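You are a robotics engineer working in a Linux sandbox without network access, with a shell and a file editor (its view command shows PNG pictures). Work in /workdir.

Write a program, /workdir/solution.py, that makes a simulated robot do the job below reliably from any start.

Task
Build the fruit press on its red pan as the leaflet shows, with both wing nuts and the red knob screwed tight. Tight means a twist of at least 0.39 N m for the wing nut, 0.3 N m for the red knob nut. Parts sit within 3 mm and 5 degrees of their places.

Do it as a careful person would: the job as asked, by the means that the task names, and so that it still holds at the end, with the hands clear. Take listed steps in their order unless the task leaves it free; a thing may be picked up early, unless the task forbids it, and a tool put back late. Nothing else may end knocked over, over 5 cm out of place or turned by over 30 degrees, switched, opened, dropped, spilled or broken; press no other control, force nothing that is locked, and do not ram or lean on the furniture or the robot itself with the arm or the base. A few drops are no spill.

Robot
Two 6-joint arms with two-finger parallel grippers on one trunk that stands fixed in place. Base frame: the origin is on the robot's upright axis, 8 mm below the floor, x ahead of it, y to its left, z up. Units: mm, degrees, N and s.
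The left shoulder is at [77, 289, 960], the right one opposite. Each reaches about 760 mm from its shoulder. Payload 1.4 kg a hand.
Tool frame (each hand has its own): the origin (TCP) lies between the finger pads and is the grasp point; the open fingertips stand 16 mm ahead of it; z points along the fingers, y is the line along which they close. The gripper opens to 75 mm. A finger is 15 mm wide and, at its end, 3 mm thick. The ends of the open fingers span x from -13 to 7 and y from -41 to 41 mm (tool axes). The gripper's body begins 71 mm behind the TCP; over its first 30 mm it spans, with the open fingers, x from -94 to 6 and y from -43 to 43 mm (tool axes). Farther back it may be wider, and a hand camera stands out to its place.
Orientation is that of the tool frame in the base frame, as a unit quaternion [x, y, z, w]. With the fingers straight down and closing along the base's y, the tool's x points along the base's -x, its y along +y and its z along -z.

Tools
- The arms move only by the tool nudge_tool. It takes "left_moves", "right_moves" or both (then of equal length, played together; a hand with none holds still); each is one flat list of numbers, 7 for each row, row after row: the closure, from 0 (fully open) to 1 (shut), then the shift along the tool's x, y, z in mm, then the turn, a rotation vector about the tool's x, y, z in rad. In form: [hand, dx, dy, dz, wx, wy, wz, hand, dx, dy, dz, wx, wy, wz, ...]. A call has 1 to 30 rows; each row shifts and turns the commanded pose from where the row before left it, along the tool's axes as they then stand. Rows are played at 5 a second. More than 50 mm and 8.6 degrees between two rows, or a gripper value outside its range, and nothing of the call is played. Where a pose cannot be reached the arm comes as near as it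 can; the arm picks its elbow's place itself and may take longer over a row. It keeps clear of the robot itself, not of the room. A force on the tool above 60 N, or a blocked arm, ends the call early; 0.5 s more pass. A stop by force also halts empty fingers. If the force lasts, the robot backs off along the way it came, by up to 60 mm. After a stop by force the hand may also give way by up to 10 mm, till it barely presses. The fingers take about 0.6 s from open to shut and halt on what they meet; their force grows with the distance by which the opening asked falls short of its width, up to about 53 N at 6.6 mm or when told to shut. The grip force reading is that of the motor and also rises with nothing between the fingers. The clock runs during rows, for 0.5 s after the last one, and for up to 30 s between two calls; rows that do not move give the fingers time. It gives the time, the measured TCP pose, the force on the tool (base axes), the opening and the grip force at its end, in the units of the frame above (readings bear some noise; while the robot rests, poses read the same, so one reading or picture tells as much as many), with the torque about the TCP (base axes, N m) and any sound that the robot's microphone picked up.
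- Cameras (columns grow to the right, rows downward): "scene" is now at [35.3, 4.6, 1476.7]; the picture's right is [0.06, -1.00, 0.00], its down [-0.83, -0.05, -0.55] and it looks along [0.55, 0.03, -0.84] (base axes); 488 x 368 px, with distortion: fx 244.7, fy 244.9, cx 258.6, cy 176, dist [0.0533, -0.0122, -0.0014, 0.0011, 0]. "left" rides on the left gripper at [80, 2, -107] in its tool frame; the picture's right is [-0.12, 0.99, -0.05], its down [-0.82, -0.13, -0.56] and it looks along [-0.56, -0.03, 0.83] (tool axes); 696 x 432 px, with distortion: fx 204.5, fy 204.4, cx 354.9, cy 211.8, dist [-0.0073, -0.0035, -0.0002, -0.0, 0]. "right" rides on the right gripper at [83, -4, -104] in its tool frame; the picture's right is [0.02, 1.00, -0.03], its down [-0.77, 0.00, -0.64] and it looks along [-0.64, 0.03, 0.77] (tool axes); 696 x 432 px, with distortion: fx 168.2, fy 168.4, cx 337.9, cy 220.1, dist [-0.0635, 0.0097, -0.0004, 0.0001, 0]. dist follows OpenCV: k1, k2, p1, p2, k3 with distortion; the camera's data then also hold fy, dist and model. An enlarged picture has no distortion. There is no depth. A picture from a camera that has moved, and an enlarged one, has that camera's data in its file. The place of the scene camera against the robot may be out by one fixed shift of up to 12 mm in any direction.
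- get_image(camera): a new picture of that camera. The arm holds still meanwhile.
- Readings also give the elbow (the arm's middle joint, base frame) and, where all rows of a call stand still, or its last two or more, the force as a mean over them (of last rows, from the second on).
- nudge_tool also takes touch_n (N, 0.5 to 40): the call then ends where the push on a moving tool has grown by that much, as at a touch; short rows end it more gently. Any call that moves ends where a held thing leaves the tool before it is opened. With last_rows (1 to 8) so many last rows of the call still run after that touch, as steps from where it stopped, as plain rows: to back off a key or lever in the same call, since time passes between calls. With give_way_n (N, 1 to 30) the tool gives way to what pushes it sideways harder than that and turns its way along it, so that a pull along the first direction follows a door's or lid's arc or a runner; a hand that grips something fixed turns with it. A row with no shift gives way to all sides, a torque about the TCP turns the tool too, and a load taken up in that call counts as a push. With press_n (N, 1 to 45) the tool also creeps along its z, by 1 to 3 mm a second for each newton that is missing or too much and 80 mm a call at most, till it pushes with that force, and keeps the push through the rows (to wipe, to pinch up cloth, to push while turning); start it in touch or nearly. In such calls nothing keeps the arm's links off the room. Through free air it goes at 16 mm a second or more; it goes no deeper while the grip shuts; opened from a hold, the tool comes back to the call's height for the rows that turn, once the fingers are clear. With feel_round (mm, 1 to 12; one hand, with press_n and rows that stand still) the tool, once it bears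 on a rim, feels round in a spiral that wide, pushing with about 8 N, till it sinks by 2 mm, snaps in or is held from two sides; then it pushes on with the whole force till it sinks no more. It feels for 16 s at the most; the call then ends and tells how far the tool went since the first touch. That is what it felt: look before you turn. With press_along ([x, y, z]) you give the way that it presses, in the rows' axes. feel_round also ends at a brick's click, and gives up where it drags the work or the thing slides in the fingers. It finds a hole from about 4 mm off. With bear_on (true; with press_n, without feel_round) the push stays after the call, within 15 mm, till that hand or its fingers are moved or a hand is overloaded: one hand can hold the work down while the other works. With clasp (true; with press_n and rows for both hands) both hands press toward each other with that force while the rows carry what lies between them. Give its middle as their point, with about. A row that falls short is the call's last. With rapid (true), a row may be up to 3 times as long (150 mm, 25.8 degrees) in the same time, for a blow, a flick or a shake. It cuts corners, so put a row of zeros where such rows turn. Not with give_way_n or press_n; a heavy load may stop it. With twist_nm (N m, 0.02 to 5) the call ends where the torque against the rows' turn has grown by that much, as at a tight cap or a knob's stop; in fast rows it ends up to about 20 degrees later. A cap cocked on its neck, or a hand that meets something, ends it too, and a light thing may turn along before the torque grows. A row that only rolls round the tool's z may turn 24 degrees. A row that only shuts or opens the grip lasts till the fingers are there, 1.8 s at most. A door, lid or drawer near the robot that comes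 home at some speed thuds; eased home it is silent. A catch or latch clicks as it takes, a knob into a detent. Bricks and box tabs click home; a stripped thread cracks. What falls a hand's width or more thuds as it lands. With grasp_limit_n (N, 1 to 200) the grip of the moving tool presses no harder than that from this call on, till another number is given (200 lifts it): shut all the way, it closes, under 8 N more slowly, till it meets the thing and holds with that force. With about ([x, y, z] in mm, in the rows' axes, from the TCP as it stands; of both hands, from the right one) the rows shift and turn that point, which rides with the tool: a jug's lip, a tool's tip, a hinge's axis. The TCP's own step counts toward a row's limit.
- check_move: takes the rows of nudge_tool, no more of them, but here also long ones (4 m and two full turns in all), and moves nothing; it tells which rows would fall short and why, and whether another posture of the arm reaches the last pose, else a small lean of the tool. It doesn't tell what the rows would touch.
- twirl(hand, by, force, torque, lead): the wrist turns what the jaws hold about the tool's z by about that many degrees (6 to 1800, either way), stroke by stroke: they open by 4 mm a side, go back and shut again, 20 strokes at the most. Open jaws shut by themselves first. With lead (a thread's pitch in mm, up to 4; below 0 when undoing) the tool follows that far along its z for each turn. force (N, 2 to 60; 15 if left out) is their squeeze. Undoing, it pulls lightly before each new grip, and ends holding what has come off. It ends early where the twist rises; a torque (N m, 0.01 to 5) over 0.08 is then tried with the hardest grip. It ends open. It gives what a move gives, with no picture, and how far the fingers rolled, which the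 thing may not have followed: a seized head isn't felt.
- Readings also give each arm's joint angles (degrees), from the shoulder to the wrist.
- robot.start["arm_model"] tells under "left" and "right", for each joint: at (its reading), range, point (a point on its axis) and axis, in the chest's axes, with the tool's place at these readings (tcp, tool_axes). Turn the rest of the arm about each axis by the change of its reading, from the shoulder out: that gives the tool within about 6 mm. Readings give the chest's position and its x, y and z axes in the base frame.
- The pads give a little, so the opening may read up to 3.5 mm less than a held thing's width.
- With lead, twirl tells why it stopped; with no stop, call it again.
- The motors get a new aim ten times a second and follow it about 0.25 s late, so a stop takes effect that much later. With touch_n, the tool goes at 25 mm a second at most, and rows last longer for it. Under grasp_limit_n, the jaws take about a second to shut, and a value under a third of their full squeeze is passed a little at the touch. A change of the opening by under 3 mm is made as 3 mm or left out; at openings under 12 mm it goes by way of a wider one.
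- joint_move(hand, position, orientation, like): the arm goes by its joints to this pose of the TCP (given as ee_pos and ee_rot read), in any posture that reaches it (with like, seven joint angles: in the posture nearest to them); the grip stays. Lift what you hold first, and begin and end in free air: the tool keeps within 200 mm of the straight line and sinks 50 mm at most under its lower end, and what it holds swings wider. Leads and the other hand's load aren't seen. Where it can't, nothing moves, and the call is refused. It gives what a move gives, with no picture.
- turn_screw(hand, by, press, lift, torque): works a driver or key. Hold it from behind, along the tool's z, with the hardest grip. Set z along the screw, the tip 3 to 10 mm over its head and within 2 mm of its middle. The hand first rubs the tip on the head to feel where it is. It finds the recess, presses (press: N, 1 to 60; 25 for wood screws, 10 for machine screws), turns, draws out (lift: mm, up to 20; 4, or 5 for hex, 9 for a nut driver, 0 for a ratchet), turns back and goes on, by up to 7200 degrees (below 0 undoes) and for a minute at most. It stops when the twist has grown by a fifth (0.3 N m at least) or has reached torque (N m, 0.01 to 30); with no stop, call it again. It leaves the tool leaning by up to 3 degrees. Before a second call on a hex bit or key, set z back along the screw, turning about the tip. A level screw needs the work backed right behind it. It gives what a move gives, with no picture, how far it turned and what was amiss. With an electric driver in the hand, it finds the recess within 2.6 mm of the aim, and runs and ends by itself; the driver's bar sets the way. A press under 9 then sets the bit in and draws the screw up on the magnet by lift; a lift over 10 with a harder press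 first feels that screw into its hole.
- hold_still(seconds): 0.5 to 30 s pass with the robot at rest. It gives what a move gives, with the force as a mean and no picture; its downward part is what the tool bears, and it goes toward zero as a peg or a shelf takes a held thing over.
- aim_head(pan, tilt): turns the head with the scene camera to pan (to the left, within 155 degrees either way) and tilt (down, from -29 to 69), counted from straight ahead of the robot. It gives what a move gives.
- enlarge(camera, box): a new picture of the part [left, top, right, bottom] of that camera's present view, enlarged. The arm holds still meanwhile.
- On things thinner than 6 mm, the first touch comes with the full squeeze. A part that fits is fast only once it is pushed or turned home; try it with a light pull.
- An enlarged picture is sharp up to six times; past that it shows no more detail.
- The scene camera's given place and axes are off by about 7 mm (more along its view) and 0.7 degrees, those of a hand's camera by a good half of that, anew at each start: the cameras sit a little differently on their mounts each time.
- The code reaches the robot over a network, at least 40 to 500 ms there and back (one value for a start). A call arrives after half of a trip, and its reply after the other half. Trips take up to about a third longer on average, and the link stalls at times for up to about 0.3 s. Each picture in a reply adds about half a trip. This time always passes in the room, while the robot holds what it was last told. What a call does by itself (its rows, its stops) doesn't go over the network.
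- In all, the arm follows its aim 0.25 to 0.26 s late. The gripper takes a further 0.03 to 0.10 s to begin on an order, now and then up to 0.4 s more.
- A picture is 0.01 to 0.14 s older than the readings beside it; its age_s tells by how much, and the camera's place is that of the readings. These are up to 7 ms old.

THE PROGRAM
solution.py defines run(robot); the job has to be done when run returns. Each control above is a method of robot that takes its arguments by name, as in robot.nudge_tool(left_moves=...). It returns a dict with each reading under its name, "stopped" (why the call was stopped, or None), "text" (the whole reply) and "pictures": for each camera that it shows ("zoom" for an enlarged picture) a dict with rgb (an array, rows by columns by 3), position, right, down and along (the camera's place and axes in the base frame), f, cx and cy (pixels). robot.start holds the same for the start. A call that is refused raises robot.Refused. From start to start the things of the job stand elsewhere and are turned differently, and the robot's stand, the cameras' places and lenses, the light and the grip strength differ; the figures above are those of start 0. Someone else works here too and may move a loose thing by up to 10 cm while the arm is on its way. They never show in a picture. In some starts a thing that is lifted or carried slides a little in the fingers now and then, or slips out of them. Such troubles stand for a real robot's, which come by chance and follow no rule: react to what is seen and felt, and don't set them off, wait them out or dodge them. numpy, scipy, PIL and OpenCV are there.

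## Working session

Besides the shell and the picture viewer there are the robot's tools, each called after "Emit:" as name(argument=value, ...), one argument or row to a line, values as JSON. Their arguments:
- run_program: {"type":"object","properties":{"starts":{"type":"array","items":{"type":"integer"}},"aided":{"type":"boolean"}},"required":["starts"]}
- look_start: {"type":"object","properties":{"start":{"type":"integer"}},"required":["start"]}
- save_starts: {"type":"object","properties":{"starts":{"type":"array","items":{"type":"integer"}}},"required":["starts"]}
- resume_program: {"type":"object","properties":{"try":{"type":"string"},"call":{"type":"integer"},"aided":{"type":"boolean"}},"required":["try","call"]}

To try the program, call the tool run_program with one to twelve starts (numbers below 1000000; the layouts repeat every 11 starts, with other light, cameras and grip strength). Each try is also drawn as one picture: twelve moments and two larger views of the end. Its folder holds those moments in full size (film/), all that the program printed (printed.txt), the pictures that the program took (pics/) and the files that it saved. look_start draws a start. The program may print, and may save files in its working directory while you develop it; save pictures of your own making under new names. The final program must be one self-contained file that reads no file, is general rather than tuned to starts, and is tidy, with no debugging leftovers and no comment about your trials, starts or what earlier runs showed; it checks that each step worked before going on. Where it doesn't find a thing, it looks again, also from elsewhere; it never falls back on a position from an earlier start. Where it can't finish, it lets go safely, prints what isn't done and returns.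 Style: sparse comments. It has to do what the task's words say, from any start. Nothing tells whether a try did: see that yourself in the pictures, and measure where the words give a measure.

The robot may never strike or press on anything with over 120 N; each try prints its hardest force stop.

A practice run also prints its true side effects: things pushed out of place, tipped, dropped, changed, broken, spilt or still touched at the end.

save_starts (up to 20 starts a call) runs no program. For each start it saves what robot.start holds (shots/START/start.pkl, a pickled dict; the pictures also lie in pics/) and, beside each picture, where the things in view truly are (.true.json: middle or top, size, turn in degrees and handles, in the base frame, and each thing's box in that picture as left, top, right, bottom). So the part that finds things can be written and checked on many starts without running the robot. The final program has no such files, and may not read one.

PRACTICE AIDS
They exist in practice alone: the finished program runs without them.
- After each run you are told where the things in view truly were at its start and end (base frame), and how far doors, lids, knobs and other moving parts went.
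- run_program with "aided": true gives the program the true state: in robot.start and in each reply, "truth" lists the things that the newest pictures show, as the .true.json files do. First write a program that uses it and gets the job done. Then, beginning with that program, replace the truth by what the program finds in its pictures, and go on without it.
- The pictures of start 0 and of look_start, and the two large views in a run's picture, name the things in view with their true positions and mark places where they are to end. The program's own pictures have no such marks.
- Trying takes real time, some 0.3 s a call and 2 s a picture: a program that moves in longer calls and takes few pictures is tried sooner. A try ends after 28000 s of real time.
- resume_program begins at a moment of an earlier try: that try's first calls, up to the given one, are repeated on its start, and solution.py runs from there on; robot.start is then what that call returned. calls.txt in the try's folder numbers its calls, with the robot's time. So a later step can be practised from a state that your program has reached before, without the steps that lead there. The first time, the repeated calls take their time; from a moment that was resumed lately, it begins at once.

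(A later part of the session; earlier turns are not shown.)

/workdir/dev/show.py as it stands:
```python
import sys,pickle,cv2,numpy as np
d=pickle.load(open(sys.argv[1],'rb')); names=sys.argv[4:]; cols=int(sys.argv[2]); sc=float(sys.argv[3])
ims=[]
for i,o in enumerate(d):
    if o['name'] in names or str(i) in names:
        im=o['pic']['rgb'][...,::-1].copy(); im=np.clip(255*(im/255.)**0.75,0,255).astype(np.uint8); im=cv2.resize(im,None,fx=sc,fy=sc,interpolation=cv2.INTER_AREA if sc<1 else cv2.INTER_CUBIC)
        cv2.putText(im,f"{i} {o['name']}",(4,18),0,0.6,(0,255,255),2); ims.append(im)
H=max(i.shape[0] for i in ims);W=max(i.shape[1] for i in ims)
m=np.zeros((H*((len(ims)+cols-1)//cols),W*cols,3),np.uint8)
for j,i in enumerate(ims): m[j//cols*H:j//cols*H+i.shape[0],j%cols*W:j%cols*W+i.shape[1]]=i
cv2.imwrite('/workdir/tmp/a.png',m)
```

View /workdir/tmp/a.png

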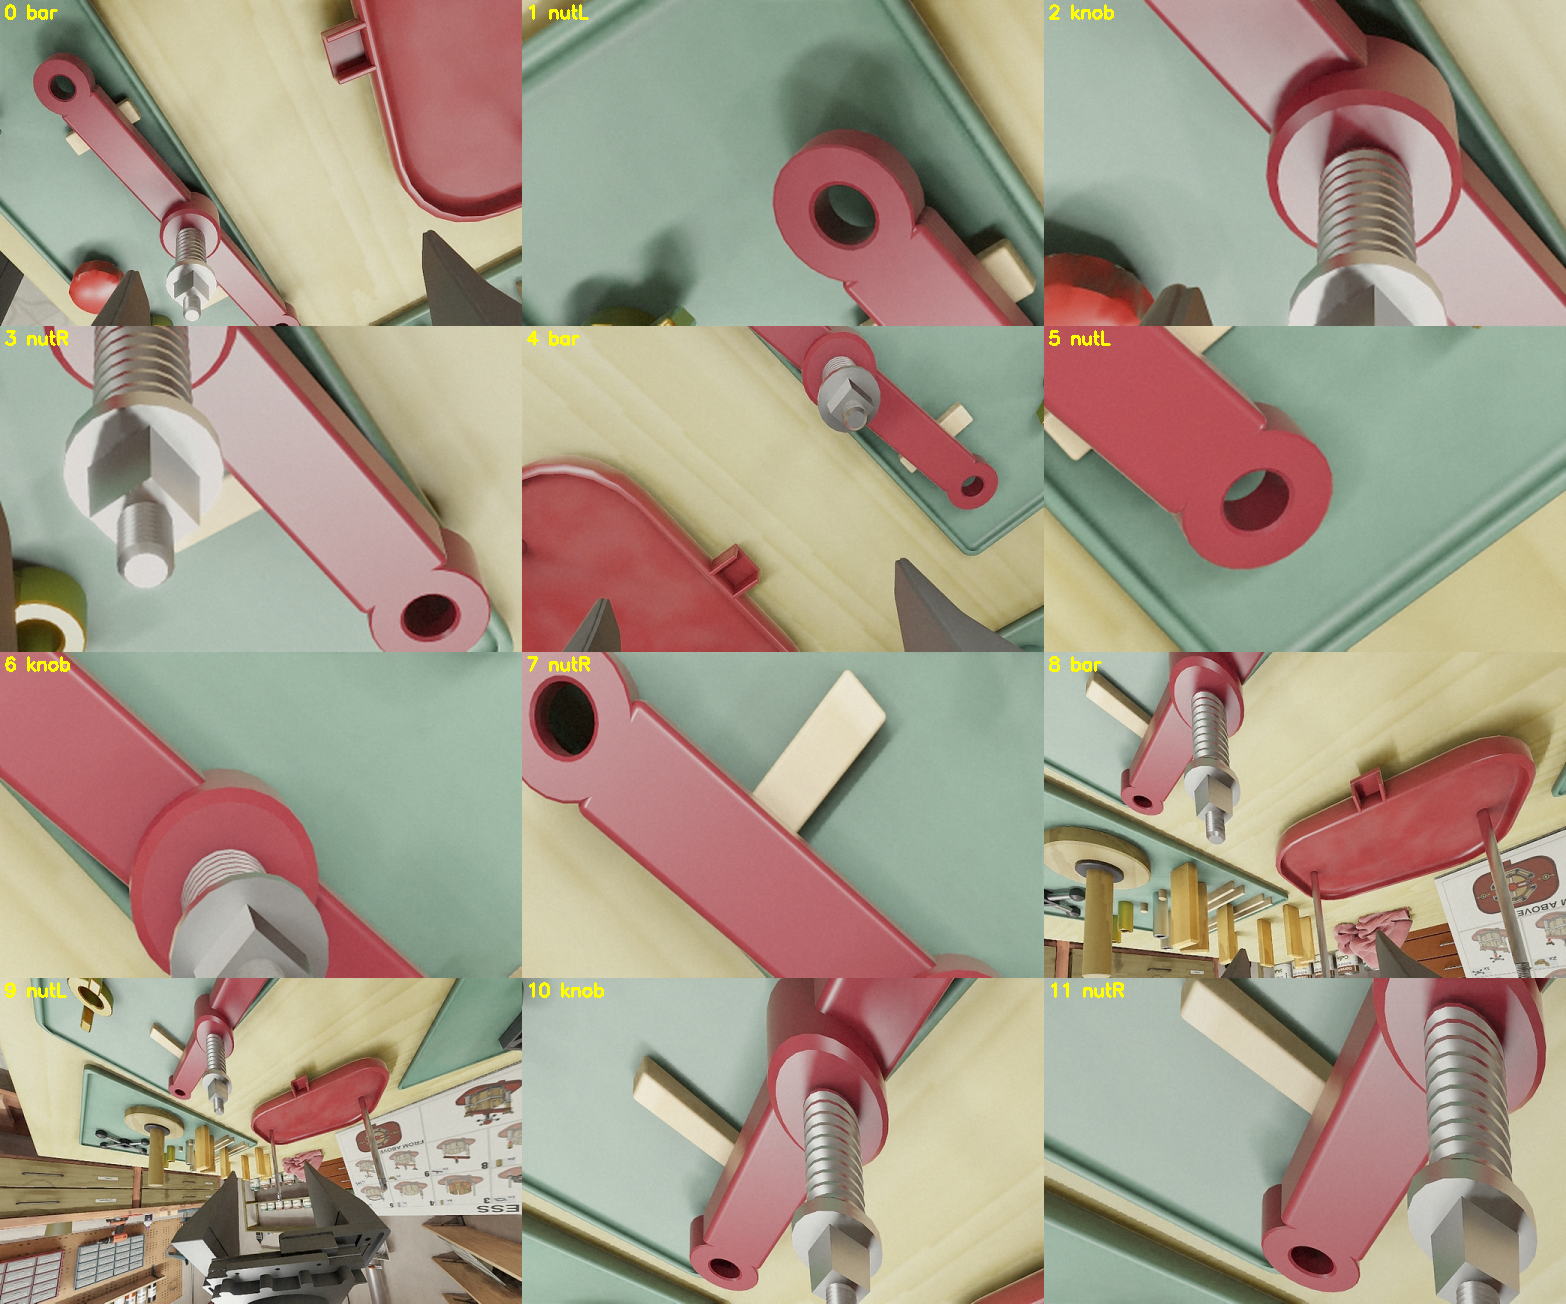

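```bash
cd /workdir; python3 dev/show.py runs/006_start0/data.pkl 3 0.75 hoop ring 13 17 19 21 23 28 33; cp tmp/a.png tmp/b.png; python3 dev/show.py runs/006_start0/data.pkl 3 0.75 22 32 24 34 35 31 36 37 38 45 46 47 48 49 55
```

```text
(no output)
```

View /workdir/tmp/b.png

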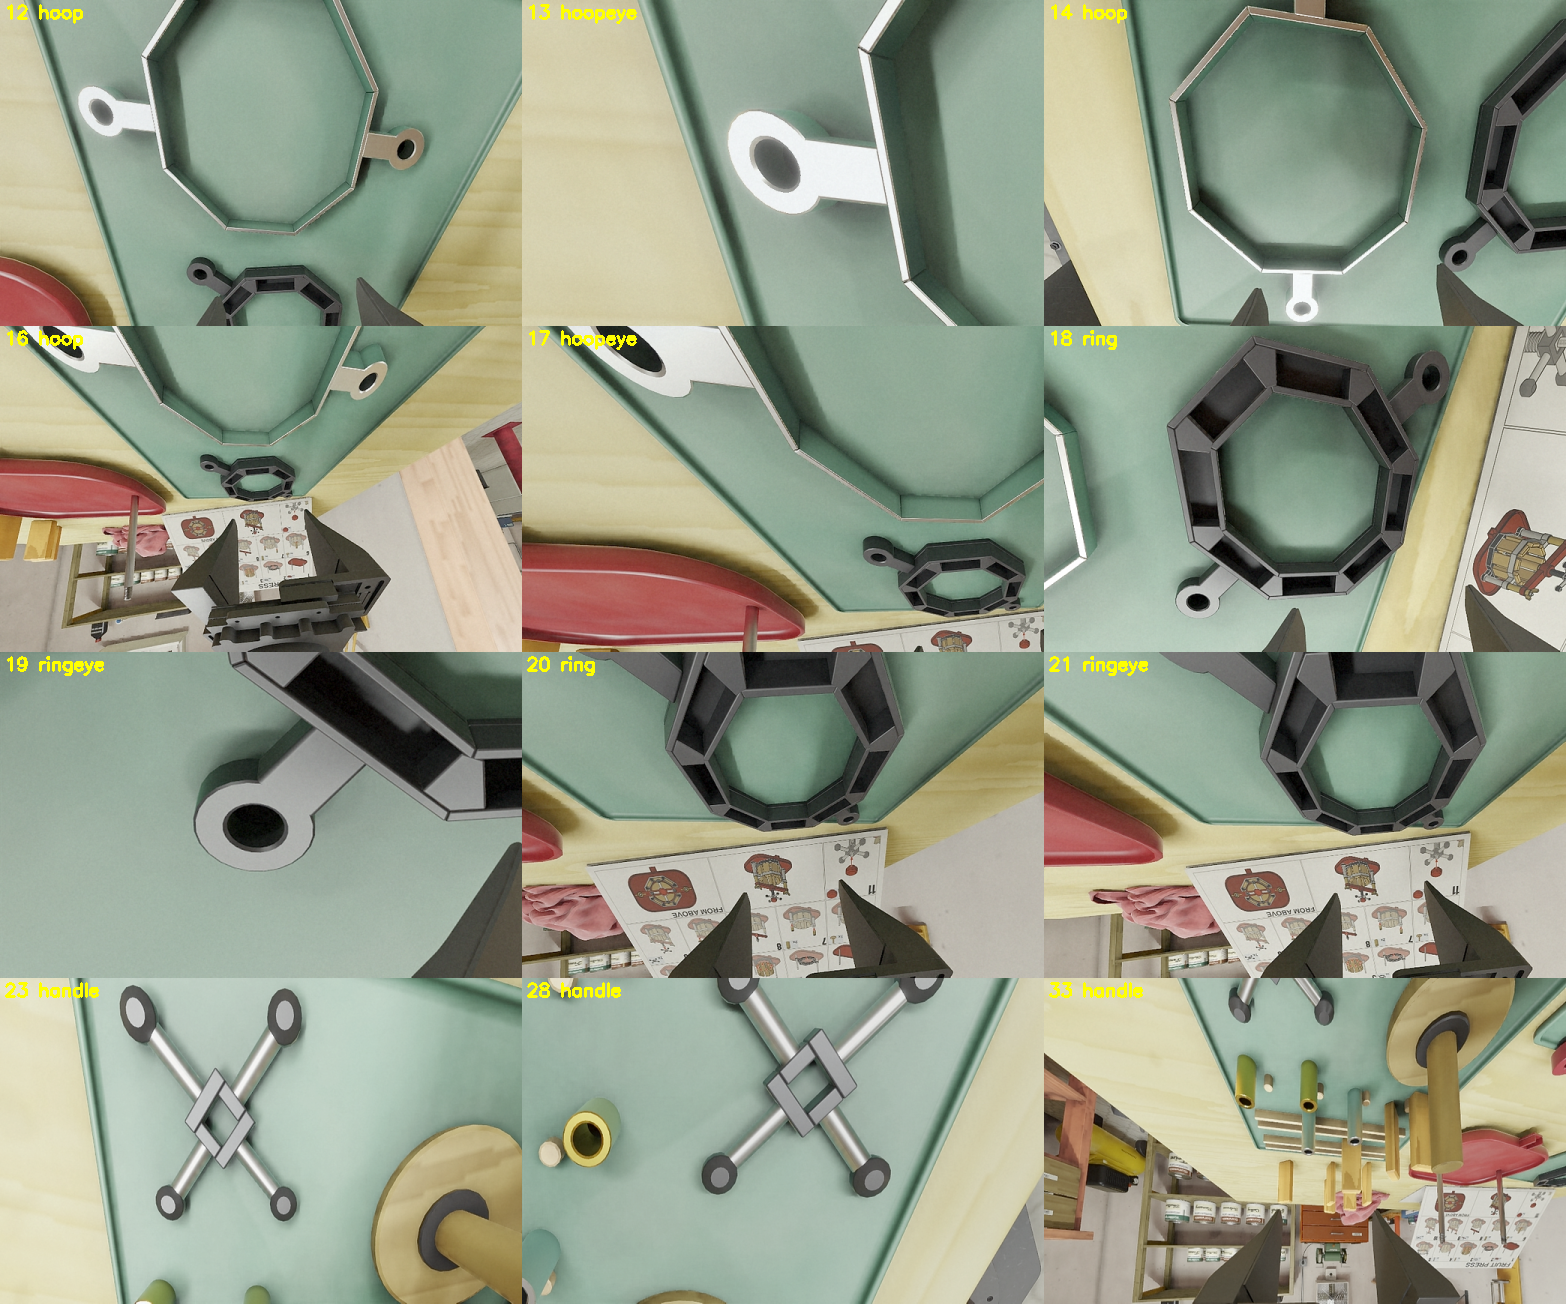

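View /workdir/tmp/a.png

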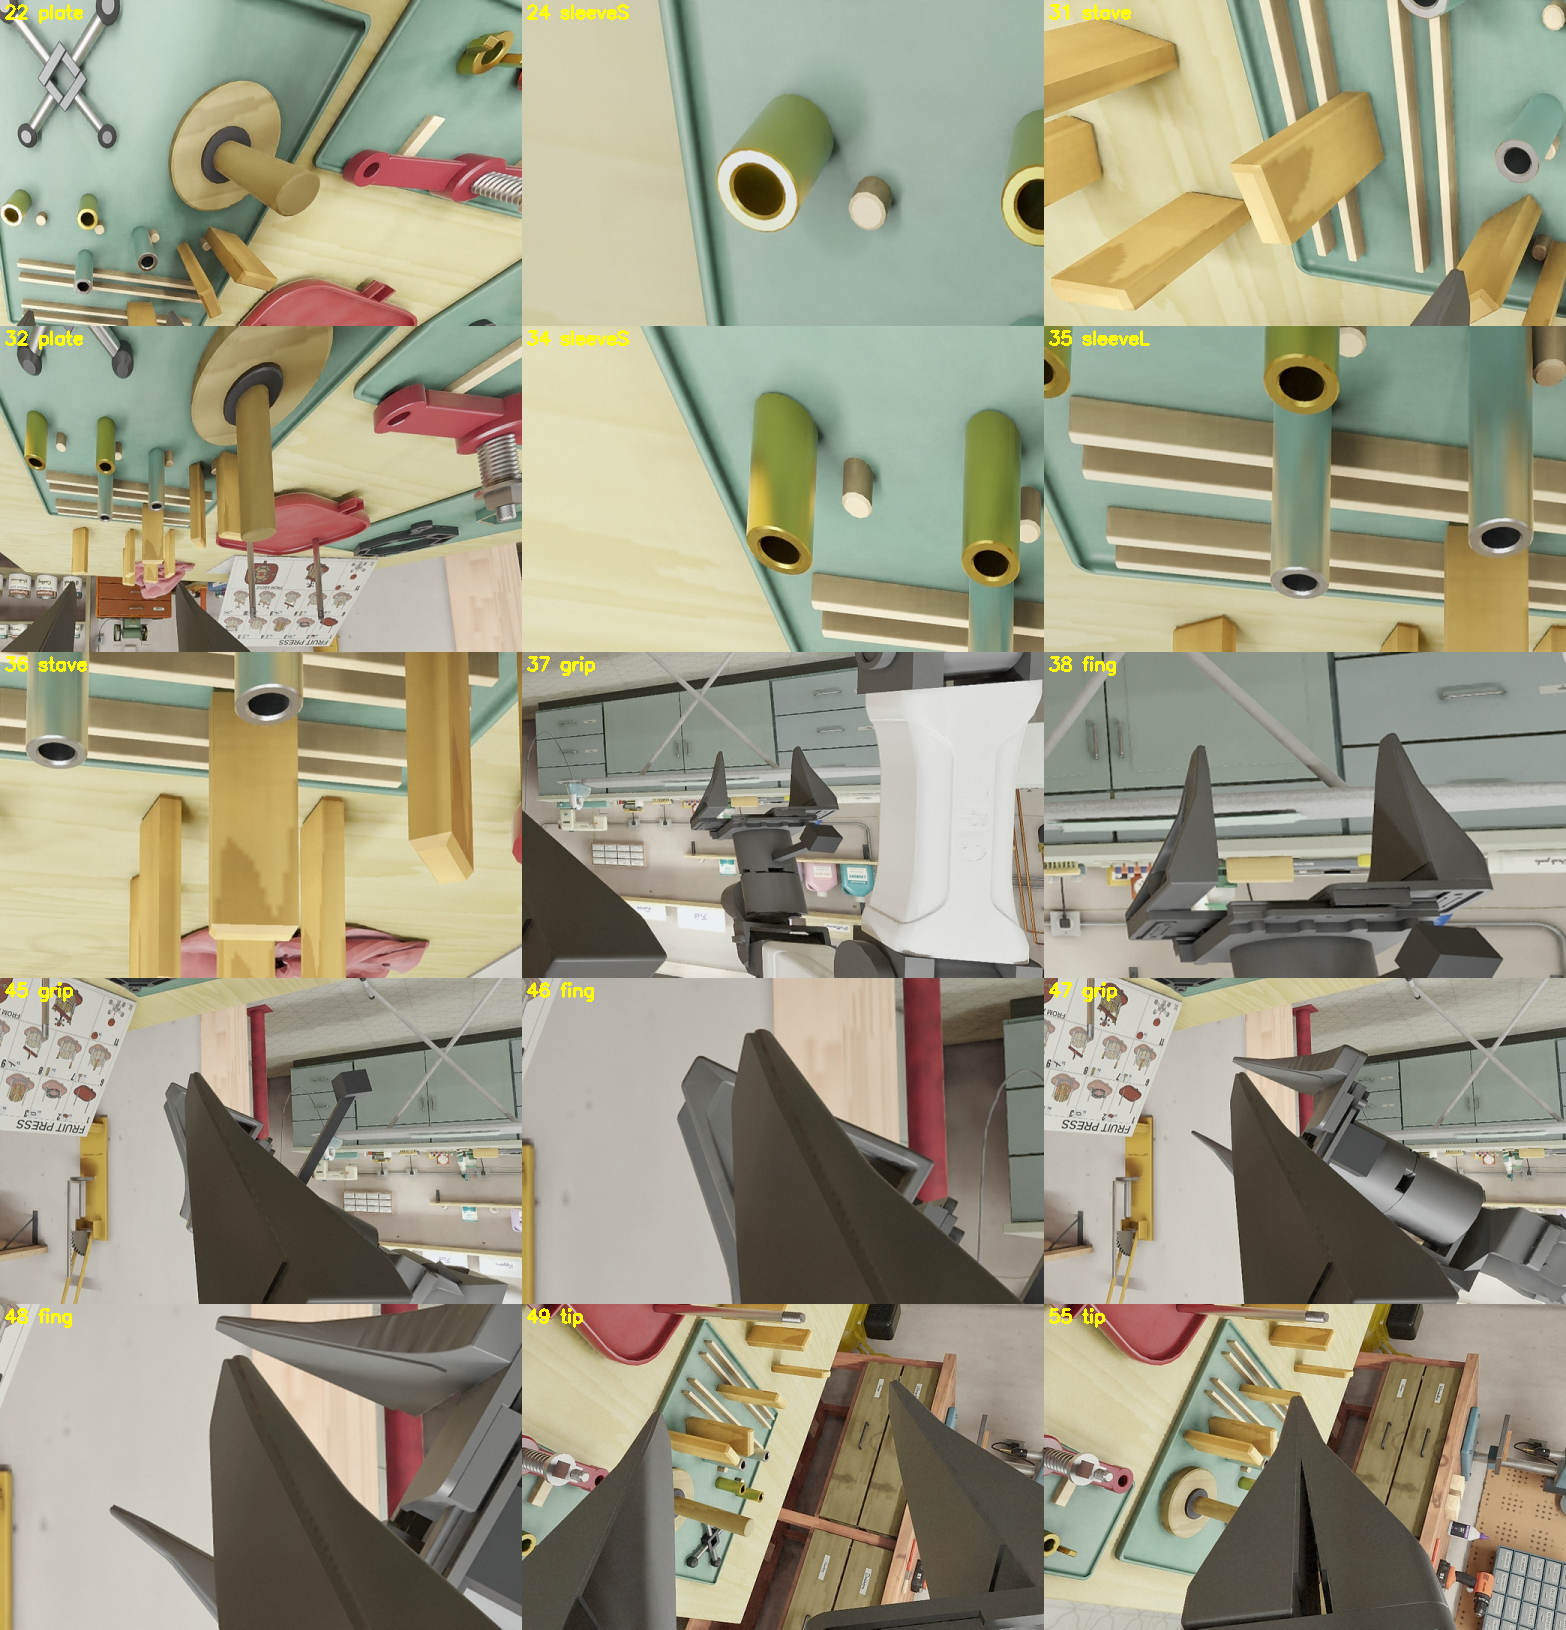

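```bash
cd /workdir; cat > tmp/px.py <<'E'
import pickle,cv2,numpy as np
for run in ('005_start0','005_start2'):
  d=pickle.load(open(f'runs/{run}/data.pkl','rb'))['sc']; F=d[0]
  for Z in d[1:]:
    h,w=Z['rgb'].shape[:2]; v,u=np.mgrid[:h,:w].astype(float)
    n=np.stack([(u-Z['cx'])/Z['f'],(v-Z['cy'])/Z['f'],np.ones_like(u)],-1).reshape(-1,3)
    K=np.array([[F['f'],0,F['cx']],[0,F['fy'],F['cy']],[0,0,1]])
    p=cv2.projectPoints(n,np.zeros(3),np.zeros(3),K,np.array(F['dist'],float))[0].reshape(h,w,2).astype(np.float32)
    a=cv2.remap(cv2.cvtColor(F['rgb'],cv2.COLOR_RGB2GRAY).astype(np.float32),p[...,0],p[...,1],cv2.INTER_CUBIC)
    b=cv2.GaussianBlur(cv2.cvtColor(Z['rgb'],cv2.COLOR_RGB2GRAY).astype(np.float32),(0,0),2)
    M=cv2.findTransformECC(b,a,np.eye(2,3,dtype=np.float32),cv2.MOTION_TRANSLATION)[1]
    z=Z['f']/F['f']; print(round(z,2),M[:,2].round(2),'corner convention would give',round((z-1)/2,2))
E
python3 tmp/px.py; python3 -c "
import pickle,numpy as np
d=pickle.load(open('runs/006_start0/data.pkl','rb'))
for i in (0,1,2,9,16,22,49): p=d[i]['pic']; print(p['rgb'].shape,p['f'],p['cx'],p['cy'],p['along'],p['position'])"
```

```text
4.16 [-1.27 -1.09] corner convention would give 1.58
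4.16 [-1.2 -1.8] corner convention would give 1.58
4.08 [-0.93 -1.13] corner convention would give 1.54
4.08 [-0.46 -1.65] corner convention would give 1.54
4.16 [-0.82 -1.24] corner convention would give 1.58
4.16 [-0.72 -1.56] corner convention would give 1.58
4.2 [-1.26 -0.94] corner convention would give 1.6
4.17 [-0.68 -1.02] corner convention would give 1.59
4.09 [-0.93 -1.14] corner convention would give 1.54
4.09 [-0.92 -1.62] corner convention would give 1.55
4.19 [-0.97 -1.23] corner convention would give 1.6
4.17 [-0.68 -1.56] corner convention would give 1.59
(434, 696, 3) 717.4 382.8 401.6 [-0.1577 -0.5666 -0.8089] [ 455.1  168.7 1037.7]
(434, 696, 3) 1752.2 1161.4 982.0 [-0.1577 -0.5666 -0.8089] [ 455.1  168.7 1037.8]
(434, 696, 3) 2283.1 838.3 511.4 [-0.1577 -0.5666 -0.8089] [ 455.1  168.7 1037.8]
(434, 696, 3) 175.5 361.3 267.0 [ 0.8305 -0.531  -0.1683] [319.1 130.2 922.6]
(434, 696, 3) 175.5 361.3 267.0 [ 0.9756  0.1229 -0.1819] [349.  363.4 878.6]
(434, 696, 3) 338.9 143.1 459.4 [ 0.7039  0.2033 -0.6807] [ 389.2 -271.8 1016.1]
(434, 696, 3) 573.7 344.9 176.7 [ 0.3207 -0.838  -0.4415] [ 361.6  265.  1089.9]
```

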